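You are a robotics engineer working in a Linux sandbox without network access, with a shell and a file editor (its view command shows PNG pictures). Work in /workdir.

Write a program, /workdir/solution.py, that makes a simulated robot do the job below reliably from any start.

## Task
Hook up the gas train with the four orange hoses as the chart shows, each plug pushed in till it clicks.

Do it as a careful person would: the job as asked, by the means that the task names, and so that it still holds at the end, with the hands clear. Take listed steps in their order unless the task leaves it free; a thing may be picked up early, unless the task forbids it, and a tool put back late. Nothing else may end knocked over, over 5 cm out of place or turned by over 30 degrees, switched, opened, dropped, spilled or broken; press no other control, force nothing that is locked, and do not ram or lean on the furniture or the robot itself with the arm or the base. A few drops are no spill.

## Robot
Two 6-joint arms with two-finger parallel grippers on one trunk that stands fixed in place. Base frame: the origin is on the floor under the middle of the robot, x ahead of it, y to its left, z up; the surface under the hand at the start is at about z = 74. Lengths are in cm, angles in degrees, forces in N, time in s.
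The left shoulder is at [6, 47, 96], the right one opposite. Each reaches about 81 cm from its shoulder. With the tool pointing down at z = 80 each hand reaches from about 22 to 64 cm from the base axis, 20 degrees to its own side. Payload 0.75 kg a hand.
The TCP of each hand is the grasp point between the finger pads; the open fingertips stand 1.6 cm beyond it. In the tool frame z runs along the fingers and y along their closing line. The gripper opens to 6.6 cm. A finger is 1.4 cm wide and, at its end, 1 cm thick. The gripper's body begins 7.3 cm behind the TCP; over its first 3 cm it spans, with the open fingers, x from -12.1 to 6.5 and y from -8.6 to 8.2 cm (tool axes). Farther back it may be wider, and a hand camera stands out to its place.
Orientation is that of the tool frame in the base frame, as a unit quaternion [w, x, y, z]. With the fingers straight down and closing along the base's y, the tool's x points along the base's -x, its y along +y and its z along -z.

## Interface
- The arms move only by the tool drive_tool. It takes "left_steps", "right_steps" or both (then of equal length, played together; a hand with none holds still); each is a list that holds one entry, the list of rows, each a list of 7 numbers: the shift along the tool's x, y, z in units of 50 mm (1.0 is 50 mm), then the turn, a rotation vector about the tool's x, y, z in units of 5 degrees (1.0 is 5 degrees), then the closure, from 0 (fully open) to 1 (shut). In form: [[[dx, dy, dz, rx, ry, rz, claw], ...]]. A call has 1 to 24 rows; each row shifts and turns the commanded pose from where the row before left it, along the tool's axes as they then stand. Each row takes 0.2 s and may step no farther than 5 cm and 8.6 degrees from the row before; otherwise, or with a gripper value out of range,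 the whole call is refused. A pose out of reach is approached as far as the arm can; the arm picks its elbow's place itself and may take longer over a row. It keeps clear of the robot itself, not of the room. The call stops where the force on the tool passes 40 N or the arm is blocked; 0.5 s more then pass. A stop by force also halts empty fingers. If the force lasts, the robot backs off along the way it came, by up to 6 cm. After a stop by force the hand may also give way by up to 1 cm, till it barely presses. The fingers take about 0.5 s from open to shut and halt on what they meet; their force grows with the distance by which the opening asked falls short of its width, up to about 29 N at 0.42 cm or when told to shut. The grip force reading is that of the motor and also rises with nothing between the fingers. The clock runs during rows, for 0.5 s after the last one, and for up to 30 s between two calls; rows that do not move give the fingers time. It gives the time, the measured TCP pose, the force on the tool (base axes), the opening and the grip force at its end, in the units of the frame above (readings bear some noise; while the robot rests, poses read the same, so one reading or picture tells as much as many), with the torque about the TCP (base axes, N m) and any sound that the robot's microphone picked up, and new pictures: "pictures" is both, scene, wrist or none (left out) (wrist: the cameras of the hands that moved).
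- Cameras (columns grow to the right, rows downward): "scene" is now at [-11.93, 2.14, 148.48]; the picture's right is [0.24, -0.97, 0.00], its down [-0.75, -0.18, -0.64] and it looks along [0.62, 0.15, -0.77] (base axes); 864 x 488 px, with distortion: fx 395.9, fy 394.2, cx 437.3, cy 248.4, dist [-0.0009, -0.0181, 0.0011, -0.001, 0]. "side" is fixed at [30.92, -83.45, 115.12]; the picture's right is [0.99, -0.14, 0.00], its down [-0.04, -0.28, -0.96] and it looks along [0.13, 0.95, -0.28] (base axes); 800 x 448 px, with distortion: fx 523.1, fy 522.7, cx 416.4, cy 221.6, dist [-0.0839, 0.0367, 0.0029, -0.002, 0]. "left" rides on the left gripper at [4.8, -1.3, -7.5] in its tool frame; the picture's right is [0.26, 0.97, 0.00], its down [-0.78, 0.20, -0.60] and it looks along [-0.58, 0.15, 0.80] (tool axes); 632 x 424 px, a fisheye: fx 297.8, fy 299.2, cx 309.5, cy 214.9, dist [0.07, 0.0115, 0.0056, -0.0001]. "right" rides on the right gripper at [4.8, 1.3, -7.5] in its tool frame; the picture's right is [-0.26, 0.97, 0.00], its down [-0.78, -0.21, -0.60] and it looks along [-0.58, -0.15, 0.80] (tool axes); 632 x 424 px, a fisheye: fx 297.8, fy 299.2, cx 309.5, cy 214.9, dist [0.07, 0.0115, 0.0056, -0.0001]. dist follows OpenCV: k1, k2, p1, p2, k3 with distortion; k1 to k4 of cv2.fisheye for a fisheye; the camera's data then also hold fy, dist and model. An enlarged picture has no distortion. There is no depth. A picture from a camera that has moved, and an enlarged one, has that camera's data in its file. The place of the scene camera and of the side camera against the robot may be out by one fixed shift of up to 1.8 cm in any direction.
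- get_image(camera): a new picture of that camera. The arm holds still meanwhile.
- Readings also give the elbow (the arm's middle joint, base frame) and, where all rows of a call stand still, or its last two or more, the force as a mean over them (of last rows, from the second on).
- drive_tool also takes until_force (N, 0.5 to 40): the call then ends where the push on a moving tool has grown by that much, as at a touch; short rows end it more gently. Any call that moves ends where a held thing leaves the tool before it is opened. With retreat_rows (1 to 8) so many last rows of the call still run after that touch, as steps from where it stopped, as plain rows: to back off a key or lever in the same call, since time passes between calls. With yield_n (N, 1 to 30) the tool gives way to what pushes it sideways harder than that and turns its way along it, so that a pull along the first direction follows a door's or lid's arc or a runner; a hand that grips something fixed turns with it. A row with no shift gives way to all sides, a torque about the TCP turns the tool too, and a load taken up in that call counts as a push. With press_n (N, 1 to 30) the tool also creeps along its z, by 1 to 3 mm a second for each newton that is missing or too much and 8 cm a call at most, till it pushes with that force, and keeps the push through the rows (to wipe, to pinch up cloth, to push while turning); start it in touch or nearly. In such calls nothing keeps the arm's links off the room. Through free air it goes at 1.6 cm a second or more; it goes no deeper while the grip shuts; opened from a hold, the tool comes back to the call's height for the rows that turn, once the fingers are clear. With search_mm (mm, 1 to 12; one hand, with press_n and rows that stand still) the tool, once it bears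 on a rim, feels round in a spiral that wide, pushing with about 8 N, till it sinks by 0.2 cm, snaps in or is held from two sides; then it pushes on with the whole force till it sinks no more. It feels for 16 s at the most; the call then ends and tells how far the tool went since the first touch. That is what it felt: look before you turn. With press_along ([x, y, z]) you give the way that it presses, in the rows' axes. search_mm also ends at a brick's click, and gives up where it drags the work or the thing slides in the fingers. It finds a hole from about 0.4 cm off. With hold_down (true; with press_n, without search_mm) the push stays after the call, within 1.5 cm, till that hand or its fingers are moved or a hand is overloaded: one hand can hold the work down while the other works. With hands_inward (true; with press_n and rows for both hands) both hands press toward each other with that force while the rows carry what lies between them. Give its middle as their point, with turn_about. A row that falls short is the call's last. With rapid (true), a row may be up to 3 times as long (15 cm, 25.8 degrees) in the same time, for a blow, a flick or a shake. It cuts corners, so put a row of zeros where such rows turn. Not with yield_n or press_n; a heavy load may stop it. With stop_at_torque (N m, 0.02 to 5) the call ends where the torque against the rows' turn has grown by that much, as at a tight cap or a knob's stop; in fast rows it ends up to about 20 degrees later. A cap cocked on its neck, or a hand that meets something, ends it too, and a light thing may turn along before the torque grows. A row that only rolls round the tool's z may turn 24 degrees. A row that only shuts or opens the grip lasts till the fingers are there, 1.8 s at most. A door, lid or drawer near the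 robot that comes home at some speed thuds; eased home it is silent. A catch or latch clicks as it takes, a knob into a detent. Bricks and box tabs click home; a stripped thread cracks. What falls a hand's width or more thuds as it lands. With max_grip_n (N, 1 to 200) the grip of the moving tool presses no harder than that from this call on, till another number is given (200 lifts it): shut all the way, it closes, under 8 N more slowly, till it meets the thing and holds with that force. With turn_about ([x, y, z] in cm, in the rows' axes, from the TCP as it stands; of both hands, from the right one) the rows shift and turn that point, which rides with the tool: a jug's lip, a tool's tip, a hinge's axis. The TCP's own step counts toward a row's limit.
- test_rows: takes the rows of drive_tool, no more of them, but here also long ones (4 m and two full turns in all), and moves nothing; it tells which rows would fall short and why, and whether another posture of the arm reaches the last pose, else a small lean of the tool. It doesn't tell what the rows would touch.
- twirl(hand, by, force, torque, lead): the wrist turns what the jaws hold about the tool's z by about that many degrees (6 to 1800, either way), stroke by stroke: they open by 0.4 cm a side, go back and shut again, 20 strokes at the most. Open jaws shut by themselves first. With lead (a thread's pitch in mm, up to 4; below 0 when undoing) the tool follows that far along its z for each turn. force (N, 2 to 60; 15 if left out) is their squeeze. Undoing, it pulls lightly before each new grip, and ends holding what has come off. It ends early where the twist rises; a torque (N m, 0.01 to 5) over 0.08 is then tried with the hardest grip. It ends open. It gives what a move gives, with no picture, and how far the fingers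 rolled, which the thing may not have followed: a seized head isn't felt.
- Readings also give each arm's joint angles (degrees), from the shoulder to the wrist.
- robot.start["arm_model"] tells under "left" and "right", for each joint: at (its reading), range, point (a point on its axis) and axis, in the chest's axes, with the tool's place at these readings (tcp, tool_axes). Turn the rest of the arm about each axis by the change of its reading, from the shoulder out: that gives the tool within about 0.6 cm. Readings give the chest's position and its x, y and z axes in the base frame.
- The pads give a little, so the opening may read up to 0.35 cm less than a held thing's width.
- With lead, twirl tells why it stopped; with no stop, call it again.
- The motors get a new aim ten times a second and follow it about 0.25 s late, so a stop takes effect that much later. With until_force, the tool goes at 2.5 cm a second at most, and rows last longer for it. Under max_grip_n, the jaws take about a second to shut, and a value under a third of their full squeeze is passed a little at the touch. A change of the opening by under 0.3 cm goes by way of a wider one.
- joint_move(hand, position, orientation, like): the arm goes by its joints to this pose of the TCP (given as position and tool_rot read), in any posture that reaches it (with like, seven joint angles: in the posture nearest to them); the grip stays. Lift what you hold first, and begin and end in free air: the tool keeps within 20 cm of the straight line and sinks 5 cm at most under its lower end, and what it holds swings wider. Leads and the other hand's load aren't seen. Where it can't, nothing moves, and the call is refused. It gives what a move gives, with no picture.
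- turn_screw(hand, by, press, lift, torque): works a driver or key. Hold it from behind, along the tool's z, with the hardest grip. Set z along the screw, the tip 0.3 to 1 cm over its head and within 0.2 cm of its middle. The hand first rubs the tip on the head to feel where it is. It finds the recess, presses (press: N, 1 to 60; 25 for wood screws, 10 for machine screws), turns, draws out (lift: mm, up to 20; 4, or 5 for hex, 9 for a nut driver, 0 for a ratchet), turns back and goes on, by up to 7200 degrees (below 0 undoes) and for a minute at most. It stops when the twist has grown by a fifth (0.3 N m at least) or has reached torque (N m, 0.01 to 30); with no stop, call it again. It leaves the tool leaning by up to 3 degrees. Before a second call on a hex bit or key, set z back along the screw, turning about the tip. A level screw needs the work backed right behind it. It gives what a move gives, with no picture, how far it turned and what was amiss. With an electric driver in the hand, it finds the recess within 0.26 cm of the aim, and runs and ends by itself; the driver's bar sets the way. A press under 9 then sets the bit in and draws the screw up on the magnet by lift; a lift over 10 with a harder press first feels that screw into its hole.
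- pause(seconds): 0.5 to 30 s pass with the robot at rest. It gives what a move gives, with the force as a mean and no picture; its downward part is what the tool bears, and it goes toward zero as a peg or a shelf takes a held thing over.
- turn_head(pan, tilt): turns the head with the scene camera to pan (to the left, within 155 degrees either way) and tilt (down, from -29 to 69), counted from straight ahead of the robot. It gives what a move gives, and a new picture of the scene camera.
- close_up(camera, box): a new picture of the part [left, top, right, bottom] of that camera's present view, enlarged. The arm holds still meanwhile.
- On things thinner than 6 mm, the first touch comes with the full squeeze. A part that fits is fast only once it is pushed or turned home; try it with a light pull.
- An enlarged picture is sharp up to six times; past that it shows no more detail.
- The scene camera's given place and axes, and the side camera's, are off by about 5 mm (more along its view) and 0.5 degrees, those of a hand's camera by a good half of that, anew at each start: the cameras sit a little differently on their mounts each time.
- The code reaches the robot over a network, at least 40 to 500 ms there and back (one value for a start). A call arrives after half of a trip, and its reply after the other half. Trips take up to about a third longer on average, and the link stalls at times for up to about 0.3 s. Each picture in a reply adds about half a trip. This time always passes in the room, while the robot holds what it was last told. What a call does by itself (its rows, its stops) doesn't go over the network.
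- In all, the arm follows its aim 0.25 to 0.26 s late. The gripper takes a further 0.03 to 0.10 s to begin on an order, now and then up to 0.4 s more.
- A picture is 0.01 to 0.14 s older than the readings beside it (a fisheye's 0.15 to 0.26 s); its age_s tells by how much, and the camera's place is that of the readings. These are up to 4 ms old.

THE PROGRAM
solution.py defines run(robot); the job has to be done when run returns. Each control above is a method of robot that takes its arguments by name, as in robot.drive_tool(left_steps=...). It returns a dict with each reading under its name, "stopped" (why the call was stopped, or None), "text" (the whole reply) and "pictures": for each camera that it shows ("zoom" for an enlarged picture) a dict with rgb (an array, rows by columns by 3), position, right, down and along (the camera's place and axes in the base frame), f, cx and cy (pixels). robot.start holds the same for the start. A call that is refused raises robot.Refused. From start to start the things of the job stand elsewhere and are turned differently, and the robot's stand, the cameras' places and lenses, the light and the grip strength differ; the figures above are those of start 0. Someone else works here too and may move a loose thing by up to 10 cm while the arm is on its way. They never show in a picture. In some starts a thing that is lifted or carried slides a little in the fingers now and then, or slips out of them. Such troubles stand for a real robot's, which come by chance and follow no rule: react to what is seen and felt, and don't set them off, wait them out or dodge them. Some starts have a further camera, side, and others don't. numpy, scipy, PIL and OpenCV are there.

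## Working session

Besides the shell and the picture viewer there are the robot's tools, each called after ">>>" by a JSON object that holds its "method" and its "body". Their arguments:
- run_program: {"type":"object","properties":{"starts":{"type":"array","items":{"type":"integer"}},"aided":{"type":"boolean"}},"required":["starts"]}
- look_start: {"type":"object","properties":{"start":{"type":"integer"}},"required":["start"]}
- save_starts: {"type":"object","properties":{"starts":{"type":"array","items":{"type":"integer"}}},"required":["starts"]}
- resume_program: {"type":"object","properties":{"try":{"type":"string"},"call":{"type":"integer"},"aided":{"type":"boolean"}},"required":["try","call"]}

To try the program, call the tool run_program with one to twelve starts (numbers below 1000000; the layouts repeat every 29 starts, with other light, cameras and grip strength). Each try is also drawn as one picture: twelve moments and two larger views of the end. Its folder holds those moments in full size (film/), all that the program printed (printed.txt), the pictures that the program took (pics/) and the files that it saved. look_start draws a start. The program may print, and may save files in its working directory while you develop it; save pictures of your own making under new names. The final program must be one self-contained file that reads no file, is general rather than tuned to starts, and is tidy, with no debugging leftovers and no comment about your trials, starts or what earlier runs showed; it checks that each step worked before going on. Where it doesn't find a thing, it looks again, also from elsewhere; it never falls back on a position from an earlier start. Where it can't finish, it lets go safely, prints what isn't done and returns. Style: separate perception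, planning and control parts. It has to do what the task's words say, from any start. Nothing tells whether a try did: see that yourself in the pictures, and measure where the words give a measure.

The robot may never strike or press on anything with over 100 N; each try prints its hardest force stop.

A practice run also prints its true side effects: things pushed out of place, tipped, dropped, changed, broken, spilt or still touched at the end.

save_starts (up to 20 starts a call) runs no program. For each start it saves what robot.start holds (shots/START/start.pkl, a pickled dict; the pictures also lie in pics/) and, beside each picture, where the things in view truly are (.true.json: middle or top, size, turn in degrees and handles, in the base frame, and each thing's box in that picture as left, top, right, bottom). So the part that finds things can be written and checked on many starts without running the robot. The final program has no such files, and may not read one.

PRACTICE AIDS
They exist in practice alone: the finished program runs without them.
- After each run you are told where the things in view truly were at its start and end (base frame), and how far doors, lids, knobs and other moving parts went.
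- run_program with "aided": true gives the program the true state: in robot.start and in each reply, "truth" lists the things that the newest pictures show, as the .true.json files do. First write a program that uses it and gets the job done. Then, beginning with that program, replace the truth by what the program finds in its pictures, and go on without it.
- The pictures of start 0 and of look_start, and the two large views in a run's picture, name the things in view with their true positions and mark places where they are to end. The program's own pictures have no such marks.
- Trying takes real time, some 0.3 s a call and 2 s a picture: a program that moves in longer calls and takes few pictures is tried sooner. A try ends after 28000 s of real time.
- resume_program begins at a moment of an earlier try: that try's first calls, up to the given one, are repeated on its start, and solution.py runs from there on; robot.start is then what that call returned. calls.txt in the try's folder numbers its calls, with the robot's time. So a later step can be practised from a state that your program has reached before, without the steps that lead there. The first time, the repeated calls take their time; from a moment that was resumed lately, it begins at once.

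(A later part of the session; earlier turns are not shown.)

```bash
cd /workdir && ls && wc -l src/*.py && cat src/00_head.py && cat mk.sh
```

```text
base.py
camlib.py
dev.py
devlog.py
ed.py
mk.sh
montage.py
old
pics
runs
seg.sh
shots
show.sh
solution.py
src
start0
t_arch.py
t_bench.py
t_cal.py
t_clear.py
t_cost.py
t_depth.py
t_edge.py
t_first.py
t_fit.py
t_held.py
t_hloc.py
t_hstat.py
t_joint.py
t_joint2.py
t_plan.py
t_ploc.py
t_plug.py
t_port.py
t_pstat.py
t_replay.py
t_swing.py
t_tilt.py
t_tries.py
t_x.py
v
vr.py
x_laydown.py
x_pinch.py
x_unplug.py
  207 src/00_head.py
   73 src/10_rack.py
  187 src/20_bench.py
  336 src/30_fit.py
  428 src/40_plan.py
  193 src/50_control.py
  384 src/60_job.py
 1808 total
"""Hook up the gas train: four hoses, eight plugs, as the chart shows.

For each link one hand pinches a hose near its end and lifts it. The other hand takes the
plug that then hangs down, lines it up with its port by its own camera and pushes it home.
The second plug, which now dangles before the rack, is taken and pushed home the same way.
"""
import copy
import itertools

import cv2
import numpy as np
from scipy import ndimage
from scipy.spatial.transform import Rotation

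# ----------------------------------------------------------------------------
# The equipment (cm, degrees)
# ----------------------------------------------------------------------------
BENCH_Z = 74.0
STAND_FRONT, STAND_Z = 19.5, 83.3

PORT_Z = BENCH_Z + 15.6
PORT_R, PORT_H, PORT_ROUND, HOLE_R = 0.9, 2.0, 0.105, 0.392
# The ports from left to right, and the four links between them on the chart.
PORTS = (("gas in", "blue"), ("trap", "red"), ("trap", "white"), ("washer", "red"),
         ("washer", "white"), ("dryer", "red"), ("dryer", "white"), ("bubbler", "red"))
PORT_OFFSETS = np.array([0.0, 9.0, 13.0, 21.0, 25.0, 33.0, 37.0, 46.0])
LINKS = ((0, 2), (1, 3), (4, 5), (6, 7))
# Upright parts of the rack: offset along the row, distance before it, radius, top.
VESSELS = ((0.0, 0.0, 2.0, 87.6), (0.0, 3.0, 1.4, 81.5), (11.0, 0.0, 3.3, 87.6),
           (23.0, 0.0, 3.3, 87.6), (35.0, 0.0, 3.3, 87.6), (46.0, 0.0, 2.1, 87.6))
BASE_HALF_DEPTH, BASE_OVERHANG, BASE_Z = 4.7, 4.0, 77.0

# A plug along its axis, from the middle of its hexagon toward its nose.
HEX_R, HEX_END, HEX_END_R = 0.835, 1.2, 0.77
NOSE_R, NOSE_END, NOSE_END_R = 0.335, 2.4, 0.25
FERRULE_R, FERRULE_END = 0.43, -2.0
HOSE_R, HOSE_LENGTH = 0.37, 27.0
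# The root of the hose's bending stiffness over a plug's weight.
HOSE_BEND = 8.1

UP = np.array([0.0, 0.0, 1.0])
HANDS = ("left", "right")
SIDE = {"left": 1.0, "right": -1.0}
OTHER = {"left": "right", "right": "left"}


# ----------------------------------------------------------------------------
# Geometry
# ----------------------------------------------------------------------------
def unit(v):
    v = np.asarray(v, float)
    return v / (np.linalg.norm(v, axis=-1, keepdims=True) + 1e-12)


def turn(axis, degrees):
    return Rotation.from_rotvec(unit(axis) * np.radians(degrees)).as_matrix()


def heading_vector(degrees):
    return np.array([np.cos(np.radians(degrees)), np.sin(np.radians(degrees)), 0.0])


def heading_of(v):
    return np.degrees(np.arctan2(v[1], v[0]))


def wrap(degrees):
    return (degrees + 180.0) % 360.0 - 180.0


def angle_between(a, b):
    return np.degrees(np.arccos(np.clip(unit(a) @ unit(b), -1.0, 1.0)))


def across(v, axis):
    """The part of v at right angles to the unit vector axis."""
    return v - (v @ axis) * axis


def turn_onto(a, b):
    """The least rotation that takes direction a to direction b."""
    return turn(np.cross(a, b), angle_between(a, b))


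def rotation_vector(R):
    return np.degrees(Rotation.from_matrix(R).as_rotvec())


def frame_along(axis, hint):
    """Axes with z along axis and x toward hint."""
    z = unit(axis)
    x = unit(across(np.asarray(hint, float), z))
    return np.stack([x, np.cross(z, x), z], -1)


def distances(points, others):
    """From each of the points to the nearest of the others."""
    if not len(others):
        return np.full(len(points), np.inf)
    return np.linalg.norm(np.asarray(points)[:, None] - others, axis=-1).min(1)


class Pose:
    """A frame: its origin and its axes as columns. A plug's z points along its nose."""

    def __init__(self, point, axes, score=0.0):
        self.point, self.axes, self.score = np.asarray(point, float), np.asarray(axes, float), score

    @property
    def axis(self):
        return self.axes[:, 2]

    def along(self, distance):
        return self.point + distance * self.axis

    def world(self, local):
        return self.point + np.asarray(local, float) @ self.axes.T

    def local(self, world):
        return (np.asarray(world, float) - self.point) @ self.axes

    def __matmul__(self, inner):
        return Pose(self.world(inner.point), self.axes @ inner.axes, inner.score)

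    def inverse(self):
        return Pose(-self.point @ self.axes, self.axes.T)

    def shifted(self, shift):
        return Pose(self.point + shift, self.axes, self.score)

    def backed(self, distance):
        return self.shifted(-distance * self.axis)

    def rolled(self, degrees):
        return Pose(self.point, self.axes @ turn(UP, degrees))

    def angle_to(self, other):
        return np.linalg.norm(rotation_vector(self.axes.T @ other.axes))

    def toward(self, other, share):
        spin = rotation_vector(self.axes.T @ other.axes)
        return Pose(self.point + share * (other.point - self.point),
                    self.axes @ turn(spin, share * np.linalg.norm(spin)))


class View:
    """A picture with its camera."""

    def __init__(self, picture):
        self.rgb = picture["rgb"]
        axes = np.array([picture["right"], picture["down"], picture["along"]], float).T
        self.pose = Pose(picture["position"], Rotation.from_matrix(axes).as_matrix())
        self.focal = np.array([picture["f"], picture.get("fy", picture["f"])], float)
        self.centre = np.array([picture["cx"], picture["cy"]], float)
        self.size = np.array(self.rgb.shape[1::-1], float)
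        self.fisheye = picture["dist"] if picture.get("model") == "fisheye" else None

    def placed(self, pose):
        view = copy.copy(self)
        view.pose = pose
        return view

    def project(self, points):
        local = self.pose.local(points)
        if self.fisheye is None:
            return local[..., :2] / np.maximum(local[..., 2:], 1e-3) * self.focal + self.centre
        angle = np.arctan2(np.linalg.norm(local[..., :2], axis=-1, keepdims=True), local[..., 2:])
        radius = angle * np.polyval([*self.fisheye[::-1], 1.0], angle ** 2)
        return unit(local[..., :2]) * radius * self.focal + self.centre

    def at_depth(self, pixels, depth):
        """The places that pixels of an enlarged picture show, at this depth."""
        xy = (np.asarray(pixels, float) - self.centre) / self.focal
        return self.pose.world(np.concatenate([xy, np.ones_like(xy[..., :1])], -1) * depth)

    def scale_at(self, points):
        """Pixels per cm."""
        return self.focal[0] / self.pose.local(points)[..., 2]

    def shows(self, points, margin=0.0):
        pixels = self.project(points)
        return np.all((pixels >= margin) & (pixels <= self.size - 1 - margin), axis=-1)

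    def box(self, points, reach=0.0):
        """The part of the picture that holds the points and so many cm round them."""
        pixels = self.project(points)
        margin = reach * self.focal[0] / distances([self.pose.point], points)[0]
        low, high = pixels.min(0) - margin, pixels.max(0) + margin
        size = np.minimum(np.maximum(high - low, 0.6 * np.max(high - low)), self.size)
        low = np.clip((low + high - size) / 2, 0, self.size - size)
        return [int(v) for v in (*low, *(low + size))]


def sample(image, pixels):
    """Bilinear samples of an image at (..., 2) pixels."""
    flat = np.asarray(pixels, np.float32).reshape(-1, 2)
    count = len(flat)
    grid = np.resize(flat, (-(-count // 1024), 1024, 2))
    values = cv2.remap(image, grid, None, cv2.INTER_LINEAR, borderMode=cv2.BORDER_REPLICATE)
    values = values.reshape(-1, *image.shape[2:])[:count]
    return values.reshape(np.shape(pixels)[:-1] + image.shape[2:])


def blurred(image, sigma):
    return cv2.GaussianBlur(np.asarray(image, np.float32), (0, 0), sigma)


#!/bin/sh
cd /workdir; cat src/*.py > solution.py
[ "$1" = final ] || cat devlog.py >> solution.py
[ -n "$2" ] && cat $2 >> solution.py
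python3 -c "import ast;ast.parse(open('/workdir/solution.py').read())"
```

```bash
cd /workdir && cat src/60_job.py
```

```text
# ----------------------------------------------------------------------------
# The job
# ----------------------------------------------------------------------------
def port_name(port):
    return "the {1} port of the {0}".format(*PORTS[port])


class Job:
    """The steps of the work, each checked before the next."""

    SETBACKS_ALLOWED, RECOVERIES_ALLOWED, VAIN_SEARCHES_ALLOWED, STEPS_ALLOWED = 18, 6, 3, 70
    HOVER = 0.5
    # Where the nose is tried, ahead of the hole and to its left as the hand's camera sees them.
    TRIES = ((0.22, 0.0), (0.44, 0.0), (0.0, 0.0), (0.22, 0.15), (0.22, -0.15), (0.66, 0.0), (-0.22, 0.0))

    def __init__(self, robot):
        self.rig = Rig(robot)
        self.arms = self.rig.arms
        self.rack = None
        # What must be added to the places that the head's camera gives, and what each arm adds to a port's.
        self.scene_shift = np.zeros(3)
        self.port_shifts = {hand: np.zeros(3) for hand in HANDS}
        # For a hand that holds something: the path on which it can put it down.
        self.ways_down = {}
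        self.failed_pinches, self.failed_plans, self.setbacks, self.vain_searches = [], [], 0, 0
        # For each port: how its hose arched each time that its free plug was sought, or it was swung.
        self.takes, self.swings = ([[] for _ in PORTS] for _ in range(2))

    # Moving and looking round --------------------------------------------------
    def travel(self, arm, goal, speed=14.0, hoses=()):
        arm.move(*route(arm.hand, self.rack, arm.aim, goal, arm.opening, hoses), speed=speed)

    def park(self, hands=HANDS, hoses=()):
        paths = {}
        for hand in hands:
            arm = self.arms[hand]
            if not arm.is_parked:
                paths[arm] = (route(hand, self.rack, arm.aim, parked(hand), arm.opening, hoses) if self.rack
                              else joint_path(hand, arm.aim, parked(hand)))
        if paths:
            self.rig.move(paths)

    def overview(self):
        """The head's view of the bench. It also tells where the rack is and which ports are open."""
        self.park()
        scene = [(x, y, z) for x, z in ((18, BENCH_Z), (56, PORT_Z + 2)) for y in (-42, 42)]
        for pan, tilt in ((0, 52), (15, 46), (-15, 46)):
            view = self.rig.overview(scene, pan, tilt)
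            if self.rack is None and (ports := find_ports(view)) is not None:
                self.scene_shift, ports = true_to_scale(view, ports)
                self.rack = Rack(ports)
            if self.rack:
                view = view.placed(view.pose.shifted(self.scene_shift))
                self.rack.plugged -= open_ports(view, self.rack.ports)
                return view
        raise Setback("the rack was not found")

    def survey_by_hand(self, arm):
        """The hoses that a hand's camera sees, also where the robot's stand hides them from the head."""
        arm.opening = FULL_OPENING
        self.travel(arm, surveying(arm.hand))
        arm.grip(FULL_OPENING)
        hoses = BenchMap(arm.picture(), *self.rack.forecourt, hidden=arm.finger_mask()).find_hoses()
        self.park()
        return hoses

    def surveys(self, view):
        """The hoses on the bench: as the head sees them, and then as each hand does."""
        yield [hose for hose in BenchMap(view, *self.rack.forecourt).find_hoses() if self.rack.is_behind(hose)]
        for arm in self.arms.values():
            yield self.survey_by_hand(arm)

    # Taking a hose from the bench ---------------------------------------------
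    @staticmethod
    def bench_map(arm, centre, reach):
        return BenchMap(arm.picture(), centre - reach, centre + reach, centre[2], arm.finger_mask())

    def look_for_hose(self, arm, pinch, hoses):
        """How far the hose lies from where the head's camera saw it."""
        plug = pinch.hose.plugs[0]
        self.travel(arm, pinch.lookout().backed(2.5))
        for farther in (0.0, -3.5, 3.5):
            arm.move(pinch.lookout(farther), speed=6.0)
            shift, plugs = self.bench_map(arm, plug.point, 13.0).shift_from(hoses, 6.0)
            if shift is not None and distances([plug.point + shift], [p.point for p in plugs])[0] < 1.2:
                return shift
        raise Setback("the hose is no longer where it lay")

    def pinch_hose(self, pinch, hoses):
        arm = self.arms[pinch.hand]
        arm.opening = pinch.opening
        shift = self.look_for_hose(arm, pinch, hoses)
        for height, reach in ((8.0, 1.3), (3.2, 1.1), (1.6, 0.8)):
            arm.advance(pinch.pose(shift).backed(height))
            aside = self.bench_map(arm, pinch.spot + shift, 5.0).snap_to_hose(pinch.piece + shift, reach)
            if aside is None:
                raise Setback("the hose is no longer where it lay")
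            shift = shift + aside
        self.touch_bench(arm, pinch.pose(shift))
        # Upright fingertips must slide freely as they close; a leaning hand's upper finger must keep low.
        arm.move(arm.aim.shifted((-0.012 * abs(pinch.lean) if pinch.lean else 0.35) * UP), speed=3.0)
        arm.grip(0.0, rows=4)
        arm.move(arm.aim.backed(4.5), speed=5.0)
        if not 0.25 < arm.width < 0.92:
            raise Setback("the fingers did not close on one hose")
        self.ways_down[arm.hand] = way_down(arm.hand, self.rack, LIFT_TIP, 88.0)

    @staticmethod
    def touch_bench(arm, goal):
        """Step along the fingers till their tips rest lightly on the bench."""
        free = arm.support
        for _ in range(9):
            offset, lag = goal.local(arm.pose.point), arm.lag
            step = max(0.45, -offset[2] - 0.8)
            arm.move(arm.aim.shifted(goal.axes @ [*np.clip(-offset[:2], -0.3, 0.3), step]), speed=3.0)
            progress = goal.local(arm.pose.point)[2] - offset[2]
            friction = 8.0 if offset[2] + progress < -1.2 else 2.0 if progress < 0.35 * step else 5.0
            if arm.support > free + friction:
                return arm.relax(lag)
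        raise Setback("the fingertips did not find the bench")

    # Taking a hanging plug ---------------------------------------------------
    @staticmethod
    def look_for_plug(arm, guess, radius):
        view = arm.enlarged([guess.along(NOSE_END), guess.along(FERRULE_END - 1.0)], radius)
        plug = PlugFinder(view).find(guess, radius)
        if plug and plug.point[2] > BENCH_Z + 2.0 and plug.axis[2] < -0.65 and not arm.hides(plug.point):
            return plug
        return None

    def spot_hanging_plug(self, arm, guess, heading, hoses):
        """Face a plug that should hang about there, and find it."""
        arm.opening = FULL_OPENING
        lookout, middle = watching(guess, heading), 1.2 * arm.camera.pose.point[1]
        self.travel(arm, with_room(self.rack, lookout.backed(2.0)), hoses=hoses)
        for lower, aside, radius in ((0, 0, 7.0), (0, 3.5, 9.0), (0, -3.5, 9.0), (3, 0, 10.0), (-3, 0, 10.0)):
            place = Pose(lookout.world([lower, middle + aside, -0.5 * (radius - 7.0)]), lookout.axes)
            arm.move(with_room(self.rack, place), speed=6.0)
            plug = self.look_for_plug(arm, guess, radius)
            if plug and self.rack.clearance(plug.point[None]) > 0.5 and plug.point[0] < self.rack.x - 2.0:
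                arm.opening = CATCH_OPENING
                return Pose(plug.point, frame_along(plug.axis + guess.axis, plug.axes[:, 0]))
        raise Setback("the hanging plug was not found")

    def take_plug(self, arm, plug, heading):
        """Close in on a plug before the hand and grip it; gives its pose in the tool's frame."""
        arm.advance(catching(arm.hand, self.rack, plug, heading).backed(4.5))
        for count, radius in enumerate((3.5, 1.5, 1.5, 1.5, 1.5, 1.5)):
            seen = self.look_for_plug(arm, plug, radius) or self.look_for_plug(arm, plug, 2 * radius)
            if seen is None:
                raise Setback("the plug went out of sight")
            plug = Pose(seen.point, frame_along(seen.axis + max(count, 0.5) * plug.axis, seen.axes[:, 0]))
            held = arm.pose.inverse() @ plug
            if np.all(np.abs(GRIPPED_PLUG.local(held.point)) < [0.4, 0.3 * arm.opening - 0.5, 0.3 + 0.03 * count]):
                arm.grip(0.0, rows=5)
                if 1.1 < arm.width < 1.85:
                    axis = held.axis * [1, 0, 1] + NOSE_IN_TOOL
                    return Pose(held.point * [1, 0, 1], frame_along(axis, held.axes[:, 0]))
                break
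            arm.advance(catching(arm.hand, self.rack, plug, heading))
        raise Setback("the fingers did not close on the plug")

    def hand_over(self, plan):
        """Lift the pinched hose and pass its far plug to the other hand."""
        giver, taker = self.arms[plan.pinch.hand], self.arms[plan.hand]
        lifted, line, plug = plan_handover(self.rack, plan)
        above = np.array([min(giver.aim.point[0], self.rack.x - 13), giver.aim.point[1], 86.0])
        clear = pinching(above, plan.pinch.heading, max(plan.pinch.tip, 15), 0.0)
        giver.move(clear, *joint_path(giver.hand, clear, lifted), speed=8.0)
        held = self.take_plug(taker, self.spot_hanging_plug(taker, plug, plan.heading, line), plan.heading)
        raised = gripping(Pose([*plug.point[:2], PORT_Z + 6.0], POINTING_DOWN), plan.heading)
        line, plug = hanging_hose((raised @ GRIPPED_PLUG).along(FERRULE_END), plan.arch, 90, HOSE_LENGTH)
        lowered = pinching(line[int(len(line) * plan.pinch.long_end / HOSE_LENGTH)], plan.arch + 180, LIFT_TIP, 0.0)
        self.rig.move({taker: [raised], giver: [lowered]}, 6.0)
        self.ways_down = {taker.hand: way_down(taker.hand, self.rack, 0.0, 62.0)}
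        giver.grip(3.5)
        giver.move(giver.aim.backed(7.0), *joint_path(giver.hand, giver.aim.backed(7.0), parked(giver.hand)))
        return held

    # Plugging in -------------------------------------------------------------
    def sight(self, arm, port, held, mouth, radius=0.0):
        """One more picture's word on the held plug, in the tool's frame, and on the port's mouth."""
        plug = arm.pose @ held.pose
        view = arm.enlarged([plug.along(FERRULE_END - 0.3), mouth.pose.along(-PORT_H)], 1.1 + 0.7 * radius)
        plug, found = PlugFinder(view).locate(plug), PortFinder(view, PORTS[port][1]).locate(mouth.pose, radius)
        if plug:
            held.add(arm.pose.inverse() @ plug)
        if found:
            mouth.add(found)
        return plug and found

    def line_up(self, arm, port, heading, held, mouth, offset):
        """Bring the nose to this offset over the hole; gives its height there."""
        aside = offset[0] * heading_vector(heading) + offset[1] * heading_vector(heading + 90)
        for count in range(10):
            if not self.sight(arm, port, held, mouth):
                arm.settle()
                continue
            plug, up = arm.pose @ held.pose, mouth.pose.axis
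            miss = mouth.pose.along(self.HOVER) + across(aside, up) - plug.along(NOSE_END)
            if angle_between(plug.axis, -up) > 5.0 + 0.4 * count:
                arm.move(arm.allowing_for_lag(over_port(held.pose, mouth.pose, heading, 1.2)), speed=4.0)
                arm.settle()
            elif np.linalg.norm(across(miss, up)) > 0.1 + 0.01 * count or abs(miss @ up) > 0.3:
                arm.nudge(miss)
            else:
                return self.HOVER - miss @ up
        raise Setback(f"the plug could not be lined up with {port_name(port)}")

    def push_home(self, arm, height):
        """Feel whether the nose enters, and if so push till the plug clicks."""
        hover, lag, level, clicks = arm.aim, arm.lag, arm.pose.point[2] - height, self.rig.clicks
        arm.sink(height + 0.4)
        arm.push(5.0)
        for count in range(12):
            arm.push(3.5)
            depth = level - arm.pose.point[2]
            if self.rig.clicks > clicks and depth > 0.6:
                arm.push(3.5)
                arm.relax(lag)
                return True
            if depth < min(0.34 + 0.07 * count, 0.7) or arm.support > 26.0:
                break
        if depth > 0.7:
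            arm.relax(lag)
            arm.pull_up(level - 0.2)
        arm.move(hover.shifted(0.5 * UP), speed=3.0)
        arm.settle()
        return False

    def learn_port(self, hand, port, place):
        """Keep where a hand found a port. The first one also tells how far off the rack stands."""
        if not self.scene_shift[0]:
            shift = (place - self.rack.ports[port]) * X_AXIS
            self.scene_shift, self.rack.ports = self.scene_shift + shift, self.rack.ports + shift
        self.port_shifts[hand] = place - self.rack.ports[port]

    def plug_in(self, arm, port, heading, held):
        """Carry the held plug to the port and push it home."""
        heading = (port_heading(arm.hand, self.rack, port, heading, held) or (0, heading))[1]
        held = Average(held, 2, 3)
        mouth = Average(Pose(self.rack.ports[port] + self.port_shifts[arm.hand], np.eye(3)), 0, 6)

        def over(height, before):
            return over_port(held.pose, mouth.pose, heading, height).shifted(-before * heading_vector(heading))

        self.travel(arm, over(3.5, 4.0), speed=8.0)
        for height, before in ((2.5, 3.5), (2.0, 5.0), (3.0, 7.0)):
            arm.move(arm.allowing_for_lag(over(height, before)), speed=4.0)
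            if self.sight(arm, port, held, mouth, 1.0 + before):
                break
        else:
            raise Setback(f"{port_name(port)} or the plug for it was not seen")
        arm.move(arm.allowing_for_lag(over(1.8, 0.5)), speed=4.0)
        self.sight(arm, port, held, mouth, 1.0)
        arm.move(arm.allowing_for_lag(over(0.8, 0.0)), speed=4.0)
        arm.settle()
        self.learn_port(arm.hand, port, mouth.pose.point)
        for offset in self.TRIES:
            if self.push_home(arm, self.line_up(arm, port, heading, held, mouth, offset)):
                self.rack.plugged.add(port)
                self.ways_down.clear()
                return self.let_go(arm)
        raise Setback(f"the plug did not go into {port_name(port)}")

    @staticmethod
    def let_go(arm):
        arm.grip(max(arm.opening, RELEASE_OPENING))
        arm.move(arm.aim.backed(7.0), speed=5.0)

    def swing_forward(self, port, hand, start, end):
        """Turn a seated plug in its port, so that its hose hangs before the rack."""
        arm = self.arms[hand]
        plug = upright_plug(self.rack.ports[port] + self.port_shifts[hand], -HEX_END)
        arm.opening = RELEASE_OPENING
        self.travel(arm, gripping(plug, start).backed(9.0))
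        arm.move(gripping(plug, start).backed(7.0), speed=6.0)
        plug = self.look_for_plug(arm, plug, 2.5)
        if plug is None:
            raise Setback(f"the plug in {port_name(port)} was not found")
        held = self.take_plug(arm, plug, start)
        lag, count = arm.lag, int(abs(end - start) / 12) + 1
        for _ in range(count):
            plug = arm.pose @ held
            turned = Pose(plug.point, turn(plug.axis, (start - end) / count) @ plug.axes) @ held.inverse()
            if joint_room(arm.hand, [turned, turned.backed(7.0)]) < 5.0:
                break
            arm.move(lag @ turned, speed=5.0)
        arm.push(15.0)
        arm.relax(lag)
        self.let_go(arm)

    # The links ---------------------------------------------------------------
    def begin_link(self, view):
        """Take a hose from the bench and plug one end in, or first lay it where that can be done."""
        for hoses in self.surveys(view):
            plan = plan_link(self.rack, self.open_links(), hoses, self.failed_pinches, self.failed_plans)
            pinch = plan.pinch if plan else plan_fetch(self.rack, hoses, self.failed_pinches)
            if pinch:
                break
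        else:
            self.vain_searches += 1
            raise Setback("no hose lies within reach")
        self.failed_pinches.append(pinch)
        self.pinch_hose(pinch, hoses)
        if not plan:
            raise Setback("a hose had to be moved first")
        self.failed_plans.append(plan)
        self.plug_in(self.arms[plan.hand], plan.first, plan.heading, self.hand_over(plan))
        self.failed_pinches, self.failed_plans = [], []

    def finish_link(self, view, first, second):
        """Plug in the end that dangles from the first port, or first bring it before the rack."""
        arch = find_arch(view, {arch: dangling(self.rack, first, arch)[0] for arch in range(-180, 180, 3)})
        takes, swings = self.takes[first], self.swings[first]
        awkward = abs(arch) < 113 - 4 * len(swings)
        missed = len(takes) > len(swings) and abs(abs(arch) - handiest_arch(self.rack)) > 8
        plan = plan_second_plug(self.rack, first, second, arch, (0, 15, -15)[len(takes) % 3])
        if awkward or missed or not plan:
            stuck = any(abs(wrap(arch - before)) < 10 for before in swings)
            if swing := plan_swing(self.rack, first, second, arch, 20.0 * stuck):
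                swings.append(arch)
                return self.swing_forward(first, *swing)
        if not plan:
            raise Setback(f"the hose in {port_name(first)} hangs out of reach")
        takes.append(arch)
        line, plug = dangling(self.rack, first, arch)
        hand, at_plug, at_port = plan
        arm = self.arms[hand]
        held = self.take_plug(arm, self.spot_hanging_plug(arm, plug, at_plug, line), at_plug)
        self.ways_down[hand] = [arm.aim]
        self.plug_in(arm, second, at_port, held)

    def recover(self, attempt):
        """Put down what the hands hold, the empty hand going first, and bring both back."""
        for arm in sorted(self.arms.values(), key=lambda arm: arm.hand in self.ways_down):
            way = self.ways_down.get(arm.hand)
            if way and arm.width > 0.25 and attempt < 3:
                arm.move(arm.aim.shifted(2.0 * UP), speed=4.0)
                self.travel(arm, way[0], speed=8.0)
                arm.move(*way, speed=6.0)
            self.ways_down.pop(arm.hand, None)
            if not arm.is_parked:
                arm.grip(max(arm.opening, RELEASE_OPENING))
                lift = 3.0 * (attempt - 1)
                arm.move(arm.aim.shifted(min(lift, 3.0) * UP), arm.aim.backed(7.0).shifted(lift * UP))
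                self.park([arm.hand])
                arm.fix_aim()

    def open_links(self):
        return [link for link in LINKS if not (self.rack and self.rack.plugged >= set(link))]

    def next_step(self):
        """Look at the bench and do what is due; tells whether anything was."""
        view = self.overview()
        begun = [ports for link in self.open_links() for ports in (link, link[::-1]) if ports[0] in self.rack.plugged]
        if begun:
            self.finish_link(view, *begun[0])
        elif self.open_links() and self.vain_searches < self.VAIN_SEARCHES_ALLOWED:
            self.begin_link(view)
        else:
            return False
        return True

    def work(self):
        in_a_row = 0
        for _ in range(self.STEPS_ALLOWED):
            try:
                if in_a_row:
                    self.recover(in_a_row)
                elif self.setbacks > self.SETBACKS_ALLOWED or not self.next_step():
                    break
                in_a_row = 0
            except Setback as setback:
                print("Setback:", setback)
                self.setbacks, in_a_row = self.setbacks + 1, in_a_row + 1
                if in_a_row > self.RECOVERIES_ALLOWED:
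                    break
        for first, second in self.open_links():
            print(f"Not done: {port_name(first)} is not joined to {port_name(second)}.")


def run(robot):
    Job(robot).work()
```

```bash
cd /workdir && cat src/30_fit.py
```

```text
# ----------------------------------------------------------------------------
# Perception: fitting the outline of a plug or a port to a close picture
# ----------------------------------------------------------------------------
DARK, PLAIN, FAINT = 0.3, -0.12, -0.05


def ring(radius, level, angles):
    level = np.broadcast_to(level, np.shape(angles))
    return np.stack([radius * np.cos(angles), radius * np.sin(angles), level], -1)


def flanks(eye, radius, low, high):
    """The two sides of a cylinder that show against the background, for eyes in its frame."""
    angles = np.arctan2(eye[:, 1:2], eye[:, :1]) + half_turn(eye, radius) * [-1, 1]
    return np.stack([ring(radius, low, angles), ring(radius, high, angles)], 2)


def half_turn(eye, radius):
    return np.arccos(np.clip(radius / np.hypot(eye[:, :1], eye[:, 1:2]), 0, 1))


def rim(eye, radius, level, near, pieces=4):
    """The near or the far arc of a circle, as chords."""
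    facing, half = np.arctan2(eye[:, 1:2], eye[:, :1]), half_turn(eye, radius)
    middle, half = (facing, half) if near else (facing + np.pi, np.pi - half)
    grow = 1 + (np.pi / pieces) ** 2 / 12
    points = ring(radius * grow, level, middle + half * np.linspace(-1, 1, pieces + 1))
    return np.stack([points[:, :-1], points[:, 1:]], 2)


def end_rim(eye, radius, level, outward, pieces=4):
    """The arc of a cylinder's end that shows against the background."""
    hidden = (eye[:, 2] - level) * outward < 0
    return np.where(hidden[:, None, None, None], rim(eye, radius, level, True, pieces),
                    rim(eye, radius, level, False, pieces))


def shared(total, shown):
    return total * shown / (shown.sum(1, keepdims=True) + 1e-6)


def plug_outline(eye):
    """A plug's edges in its own frame, as groups of (ends, weight, a level inside, rounding,
    the step in brightness of a clear edge: above 0 if it is dark inside, below 0 if either way)."""
    angles = np.arange(7) * np.pi / 3
    facing = eye @ ring(1.0, 0.0, angles[:6] + np.pi / 6).T > HEX_R * np.sqrt(0.75)
    long = np.stack([ring(HEX_R, level, angles[:6]) for level in (0.15 - HEX_END, HEX_END - 0.15)], 1)
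    fronts, backs = (np.stack([ring(HEX_END_R, level, angles[:6]), ring(HEX_END_R, level, angles[1:])], 1)
                     for level in (HEX_END, -HEX_END))
    before = np.roll(facing, 1, axis=1)
    ridges = 1.0 * (facing & before)
    front_rim, back_rim = 1.0 * (facing != (eye[:, 2:] > HEX_END)), 1.0 * (facing != (eye[:, 2:] < -HEX_END))
    return [(long[None], 1.0 * (facing != before), 0.0, 0.0, DARK),
            (long[None], shared(0.6, ridges), 0.0, 0.0, FAINT),
            (fronts[None], shared(1.4, front_rim), 0.0, 0.0, DARK),
            (backs[None], shared(1.1, back_rim), 0.0, 0.0, DARK),
            (flanks(eye, NOSE_R, HEX_END + 0.25, NOSE_END - 0.2), 0.8, 0.0, 0.0, PLAIN),
            (end_rim(eye, NOSE_END_R, NOSE_END, 1, 3), 0.15, 0.0, 0.0, PLAIN),
            (flanks(eye, FERRULE_R, FERRULE_END + 0.05, -HEX_END - 0.25), 0.25, 0.0, 0.0, PLAIN)]


def port_outline(eye):
    """The same for a port, whose frame has z upward from the middle of its top."""
    return [(flanks(eye, PORT_R, 0.2 - PORT_H, -0.15), 1.5, -1.0, 0.0, PLAIN),
            (rim(eye, PORT_R - PORT_ROUND, -PORT_ROUND, False, 6), 0.3, -1.0, PORT_ROUND, PLAIN),
            (rim(eye, PORT_R - PORT_ROUND, PORT_ROUND - PORT_H, True, 6), 0.3, -1.0, PORT_ROUND, PLAIN),
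            (rim(eye, PORT_R - 0.3 * PORT_ROUND, -0.3 * PORT_ROUND, True, 6), 0.15, 0.0, 0.0, -DARK),
            (rim(eye, HOLE_R, 0.0, True), 0.3, 0.0, 0.0, DARK),
            (rim(eye, HOLE_R, 0.0, False), 0.3, 0.0, 0.0, DARK)]


class OutlineFitter:
    """Moves a model about till its outline lies on the picture's edges."""

    def __init__(self, view, channels=(1 / 3, 1 / 3, 1 / 3)):
        """channels: the mix of red, green and blue in which a dark inside is darker."""
        self.view, self.channels = view, np.array(channels, np.float32)
        self.log = np.log(view.rgb.astype(np.float32) + 20.0)
        self.smooth = blurred(view.rgb, 2.0)
        self.levels = {}
        self.random = np.random.default_rng(0)

    def level(self, reach):
        """The picture, blurred to suit samples that lie so many pixels off an edge."""
        if reach not in self.levels:
            self.levels[reach] = blurred(self.log, 0.5 * reach)
        return self.levels[reach]

    def pixels(self, points, axes, local):
        """Where places given in each candidate's own frame lie in the picture."""
        local = np.broadcast_to(local, (len(points), *np.shape(local)[1:]))
        world = local.reshape(len(points), -1, 3) @ np.swapaxes(axes, 1, 2) + points[:, None]
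        return self.view.project(world).reshape(*local.shape[:-1], 2)

    def cover(self, mask, points, axes, local):
        """The mask's mean over these places of each candidate."""
        return sample(mask, self.pixels(points, axes, np.asarray(local, float)[None])).mean(1)

    def edges(self, outline, points, axes, count):
        """Spots along each candidate's edges, with outward normals, weights and kinds."""
        groups = outline(np.einsum("nij,ni->nj", axes, self.view.pose.point - points))
        shapes = [(len(points), group[0].shape[1]) for group in groups]
        ends = np.concatenate([np.broadcast_to(g[0], (*s, 2, 3)) for g, s in zip(groups, shapes)], 1)
        weight, inner, rounding, kind = (
            np.concatenate([np.broadcast_to(g[k], s) for g, s in zip(groups, shapes)], 1) for k in (1, 2, 3, 4))
        a, b = np.moveaxis(self.pixels(points, axes, ends), 2, 0)
        normal = unit(b - a)[..., ::-1] * [-1, 1]
        inner = self.pixels(points, axes, inner[..., None] * UP)
        normal *= np.sign(np.sum(((a + b) / 2 - inner) * normal, -1, keepdims=True))
        outward = normal * (rounding * self.view.scale_at(points)[:, None])[..., None]
        spots = (a + outward)[:, :, None] + ((np.arange(count) + 0.5) / count)[:, None] * (b - a)[:, :, None]
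        return spots, normal[:, :, None], weight, kind

    def change(self, spots, normal, kind, reach):
        """How much the picture changes across each edge, from 0 to 1."""
        image = self.level(reach)
        inside = np.all((spots > 1) & (spots < self.view.size - 2), -1, keepdims=True)
        step = ((sample(image, spots + reach * normal) - sample(image, spots - reach * normal)) * inside).mean(-2)
        return np.where(kind > 0, step @ self.channels, -np.sqrt((step ** 2).mean(-1))) / kind

    def contrast(self, outline, points, axes, reach, count=4):
        spots, normal, weight, kind = self.edges(outline, points, axes, count)
        change = self.change(spots, normal, kind, reach)
        return (weight * change / (np.abs(change) + 1)).sum(1) / weight.sum(1)

    def search(self, merit, guess, spread, widths, rounds=6, crowd=160):
        """Cross-entropy search about the guess. spread: three shifts and three turns in its axes;
        widths: how far off the outline the picture is sampled, stage by stage, in cm."""
        mean, covariance = np.zeros(6), np.eye(6)
        ranks = np.log(crowd / 4 + 0.5) - np.log(np.arange(1, crowd // 4 + 1))
        ranks /= ranks.sum()
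        for width in widths:
            reach = max(1.5, round(width * self.view.scale_at(guess.point), 1))
            for _ in range(rounds):
                tries = self.random.multivariate_normal(mean, covariance, crowd)
                scores = merit(*candidates(guess, tries * spread), reach) - 0.002 * (tries ** 2).sum(1)
                best = tries[np.argsort(-scores)[:len(ranks)]]
                covariance = 0.3 * covariance + 0.7 * ((best - mean).T * ranks) @ (best - mean)
                mean = ranks @ best
        points, axes = candidates(guess, mean[None] * spread)
        return Pose(points[0], axes[0], float(merit(points, axes, reach)[0]))

    def nearest_edges(self, outline, fit, reach):
        """For short pieces of the outline: where the picture has an edge beside them, and how sure."""
        spots, normal, weight, kind = (a[0] for a in self.edges(outline, fit.point[None], fit.axes[None], 24))
        spots, normal = spots.reshape(-1, 4, 6, 2), normal[:, None]
        shifts = np.arange(-reach, reach + 0.01, 0.25)
        change = self.change(spots + shifts[:, None, None, None, None] * normal, normal, kind[:, None], 1.0)
        peak = change.max(0)
        pull = np.clip(change - 0.8 * peak, 0, None) * (np.abs(shifts[:, None, None] - shifts[change.argmax(0)]) < 1.6)
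        shift = (pull * shifts[:, None, None]).sum(0) / (pull.sum(0) + 1e-9)
        sure = np.clip(peak, 0, None) / (np.abs(peak) + 0.7) * (np.abs(shift) < reach - 0.6)
        return spots.mean(2) + shift[..., None] * normal[:, :, 0], normal[:, :, 0], sure * weight[:, None]

    def polish(self, outline, fit, spread):
        """Least squares on the edges beside the outline, to a fraction of a pixel."""
        step = np.zeros(6)
        for reach in (5.0, 3.0, 2.5):
            points, axes = candidates(fit, step[None] * spread)
            found, normal, sure = self.nearest_edges(outline, Pose(points[0], axes[0]), reach)
            for _ in range(4):
                steps = step + np.vstack([np.zeros(6), 1e-3 * np.eye(6)])
                spots = self.edges(outline, *candidates(fit, steps * spread), 4)[0]
                misses = np.sum((spots - found) * normal, -1).reshape(7, -1)
                slopes = (misses[1:] - misses[0]) / 1e-3
                weighted = slopes * 4 * sure.ravel() / (1 + (misses[0] / (0.25 * reach)) ** 2)
                step -= np.linalg.solve(weighted @ slopes.T + np.eye(6), weighted @ misses[0] + step)
        points, axes = candidates(fit, step[None] * spread)
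        return Pose(points[0], axes[0], float(self.contrast(outline, points, axes, 2.0, 12)[0]))


def candidates(guess, steps):
    """Points and axes of the guess when shifted, tilted and rolled by each of these steps."""
    tilts = Rotation.from_rotvec(np.radians(steps[:, 3:] * [1, 1, 0]))
    rolls = Rotation.from_rotvec(np.radians(steps[:, 3:] * [0, 0, 1]))
    return guess.point + steps[:, :3] @ guess.axes.T, guess.axes @ (tilts * rolls).as_matrix()


def on_axis(*levels):
    return np.outer(levels, UP)


def inside(radius, *levels):
    return np.concatenate([ring(radius, level, np.arange(6) * np.pi / 3) for level in levels])


def distinct_best(points, scores, count, apart):
    """The best few candidates that lie so far from one another."""
    scores, chosen = scores.copy(), []
    while len(chosen) < count and scores.max() > -np.inf:
        chosen.append(scores.argmax())
        scores[np.linalg.norm(points - points[chosen[-1]], axis=1) < apart] = -np.inf
    return chosen


class PlugFinder(OutlineFitter):
    """A plug is a grey hexagon at the end of an orange hose."""

    def __init__(self, view):
        super().__init__(view)
        self.orange = orangeness(self.smooth).astype(np.float32)
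        top, low = self.smooth.max(-1), self.smooth.min(-1)
        darker = 0.65 - top / np.percentile(top, 90)
        self.grey = np.clip((0.45 - (top - low) / (top + 20)) / 0.15, 0, 1) * np.clip(darker / 0.2, 0, 1)
        self.grey = self.grey.astype(np.float32)

    def colours(self, points, axes):
        hose = self.cover(self.orange, points, axes, inside(0.15, FERRULE_END - 0.35, FERRULE_END - 0.8))
        ferrule = self.cover(self.orange, points, axes, on_axis(-1.4, -1.65))
        body = self.cover(self.grey, points, axes, inside(0.55, -0.95, 0.0, 0.95))
        return (0.3 + 0.7 * hose) * (1 - 0.7 * ferrule) * body

    def merit(self, points, axes, reach):
        return self.contrast(plug_outline, points, axes, reach) + 0.25 * self.colours(points, axes)

    def refine(self, guess, doubt=1.0):
        """The plug near a guess that is good to about doubt times 2 mm and 5 degrees."""
        ray = guess.point - self.view.pose.point
        facing = frame_along(guess.axis, ray)
        roll = heading_of(facing.T @ guess.axes[:, 0])
        spread = np.array([0.35 * doubt, 0.15 * doubt, 0.15 * doubt, 4 * doubt, 5 * doubt, 12.0])
        start = Pose(guess.point, facing @ turn(UP, (roll + 30) % 60 - 30))
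        widths = [width for width in (0.2, 0.1, 0.05) if width <= 0.16 * doubt + 0.02]
        return self.polish(plug_outline, self.search(self.merit, start, spread, widths), spread)

    def locate(self, guess):
        """A plug that should be just there, but may have rolled or slid."""
        fits = [self.refine(guess, 1.0), self.refine(guess.rolled(30), 2.0)]
        if max(fit.score for fit in fits) < 0.45:
            fits.append(self.find(guess, 2.0))
        return max((fit for fit in fits if fit and fit.score > 0.3), key=lambda fit: fit.score, default=None)

    def find(self, guess, radius):
        """The plug within the radius of the guess, or None."""
        depth = self.view.pose.local(guess.point)[2]
        every = max(1, int(0.16 * self.view.scale_at(guess.point)))
        anchors = np.argwhere(self.orange[::every, ::every] > 0.7)[:, ::-1] * every
        ray = guess.point - self.view.pose.point
        found = []
        depths = depth + np.linspace(-0.7, 0.7, 5) * min(radius, 0.4 * depth)
        for depth, lean in itertools.product(depths, range(-50, 51, 10)):
            frame = frame_along(turn(ray, lean) @ guess.axis, ray)
            points = self.view.at_depth(anchors, depth) + (0.3 - FERRULE_END) * frame[:, 2]
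            points = points[np.linalg.norm(points - guess.point, axis=1) < radius]
            if len(points):
                axes = np.repeat(frame[None], len(points), 0)
                best = np.argsort(-self.colours(points, axes))[:60]
                found.append((points[best], axes[best]))
        if not found:
            return None
        points, axes = (np.concatenate(parts) for parts in zip(*found))
        reach = max(1.5, round(0.2 * self.view.scale_at(guess.point), 1))
        scores = self.merit(points, axes, reach) + 0.25 * self.colours(points, axes)
        best = self.best_of([Pose(points[k], axes[k]) for k in distinct_best(points, scores, 3, 1.0)], 2.5)
        best = max(best, self.best_of([best] * 3, 2.0), key=lambda fit: fit.score)
        return best if best.score > 0.3 and np.linalg.norm(best.point - guess.point) < 1.3 * radius else None

    def best_of(self, guesses, doubt):
        fits = [self.refine(guess.rolled(roll), doubt) for guess, roll in zip(guesses, (0, 20, -20))]
        for fit in fits:
            fit.score *= self.colours(fit.point[None], fit.axes[None])[0] ** 0.3
        return max(fits, key=lambda fit: fit.score)


class PortFinder(OutlineFitter):
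    """A port is a coloured upright cylinder with a hole that lacks its colour, even where the top glares."""

    TINTS = {"red": (1.0, -0.35, -0.35), "blue": (-0.35, -0.35, 1.0), "white": (1 / 3, 1 / 3, 1 / 3)}

    def __init__(self, view, colour):
        super().__init__(view, self.TINTS[colour])
        self.mask = colour_masks(self.smooth)[colour].astype(np.float32)
        self.tint = np.maximum(self.smooth @ self.channels, 0)

    def colours(self, points, axes):
        top = sample(self.tint, self.pixels(points, axes, inside(0.62, 0.0)[None]))
        hole = 1 - self.cover(self.tint, points, axes, inside(0.15, 0.0)) / (np.sort(top, 1)[:, 1:4].mean(1) + 1)
        return self.cover(self.mask, points, axes, inside(0.7, -0.4, -1.1, -1.8)) * np.clip(hole / 0.4, 0, 1)

    def merit(self, points, axes, reach):
        return self.contrast(port_outline, points, axes, reach) + 0.25 * self.colours(points, axes)

    def refine(self, guess, doubt=1.0):
        """The port near a guess that is good to about doubt times 2 mm."""
        start = Pose(guess.point, frame_along(guess.axis, guess.point - self.view.pose.point))
        spread = np.array([0.25 * doubt, 0.12 * doubt, 0.12 * doubt, 1.5 * doubt, 1.5 * doubt, 0.0])
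        widths = [width for width in (0.16, 0.08, 0.04) if width <= 0.1 * doubt]
        fit = self.polish(port_outline, self.search(self.merit, start, spread, widths), spread)
        fit.score *= self.cover(self.mask, fit.point[None], fit.axes[None], inside(0.65, -0.7, -1.5))[0]
        return fit

    def locate(self, guess):
        """A port that was seen just there before, or None."""
        return (self.most_likely([self.refine(guess)], guess, 0.8, 5.0, 0.5)
                or self.most_likely(self.fits_round(guess, 0.8), guess, 0.8, 5.0, 0.4))

    def find(self, guess, radius):
        """The port within the radius of the guess and about as high, or None."""
        return self.most_likely(self.fits_round(guess, radius), guess, 1.3 * radius, 11.0, 0.4)

    @staticmethod
    def most_likely(fits, guess, distance, tilt, score):
        """The best fit within these bounds. The chart behind the rack has marks that look much like a white port."""
        return max((fit for fit in fits if fit.score > score and np.linalg.norm(fit.point - guess.point) < distance
                    and angle_between(fit.axis, guess.axis) < tilt), key=lambda fit: fit.score, default=None)

    def fits_round(self, guess, radius):
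        ray = guess.point - self.view.pose.point
        fine, coarse = (np.arange(-radius, radius + 0.01, step) for step in (0.15, 0.4))
        shifts = np.array(list(itertools.product(fine, fine, coarse))) @ frame_along(ray, UP).T
        points = guess.point + shifts[(np.abs(shifts[:, 2]) < 1.4) & (np.linalg.norm(shifts, axis=1) < 1.2 * radius)]
        axes = np.repeat(guess.axes[None], len(points), 0)
        best = np.argsort(-self.colours(points, axes))[:1500]
        points, axes = points[best], axes[best]
        scores = self.merit(points, axes, round(0.15 * self.view.scale_at(guess.point), 1))
        return [self.refine(Pose(points[k], guess.axes), 2.0) for k in distinct_best(points, scores, 4, 0.7)]


class Average:
    """The mean of several sightings of one thing. It starts afresh when the thing has clearly moved."""

    def __init__(self, guess, trust, memory):
        """The guess counts as so many sightings of the axis as it is trusted, and as none of the place."""
        self.pose, self.count, self.trust, self.memory = guess, 0, trust, memory

    def add(self, pose):
        if np.linalg.norm(pose.point - self.pose.point) > 0.35:
            self.count = 0
        if angle_between(pose.axis, self.pose.axis) > 12.0:
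            self.trust = 0
        self.count, self.trust = min(self.count + 1, 4), min(self.trust + 1, self.memory)
        axis = self.pose.axis + (pose.axis - self.pose.axis) / self.trust
        point = self.pose.point + (pose.point - self.pose.point) / self.count
        self.pose = Pose(point, frame_along(axis, pose.axes[:, 0]))
```

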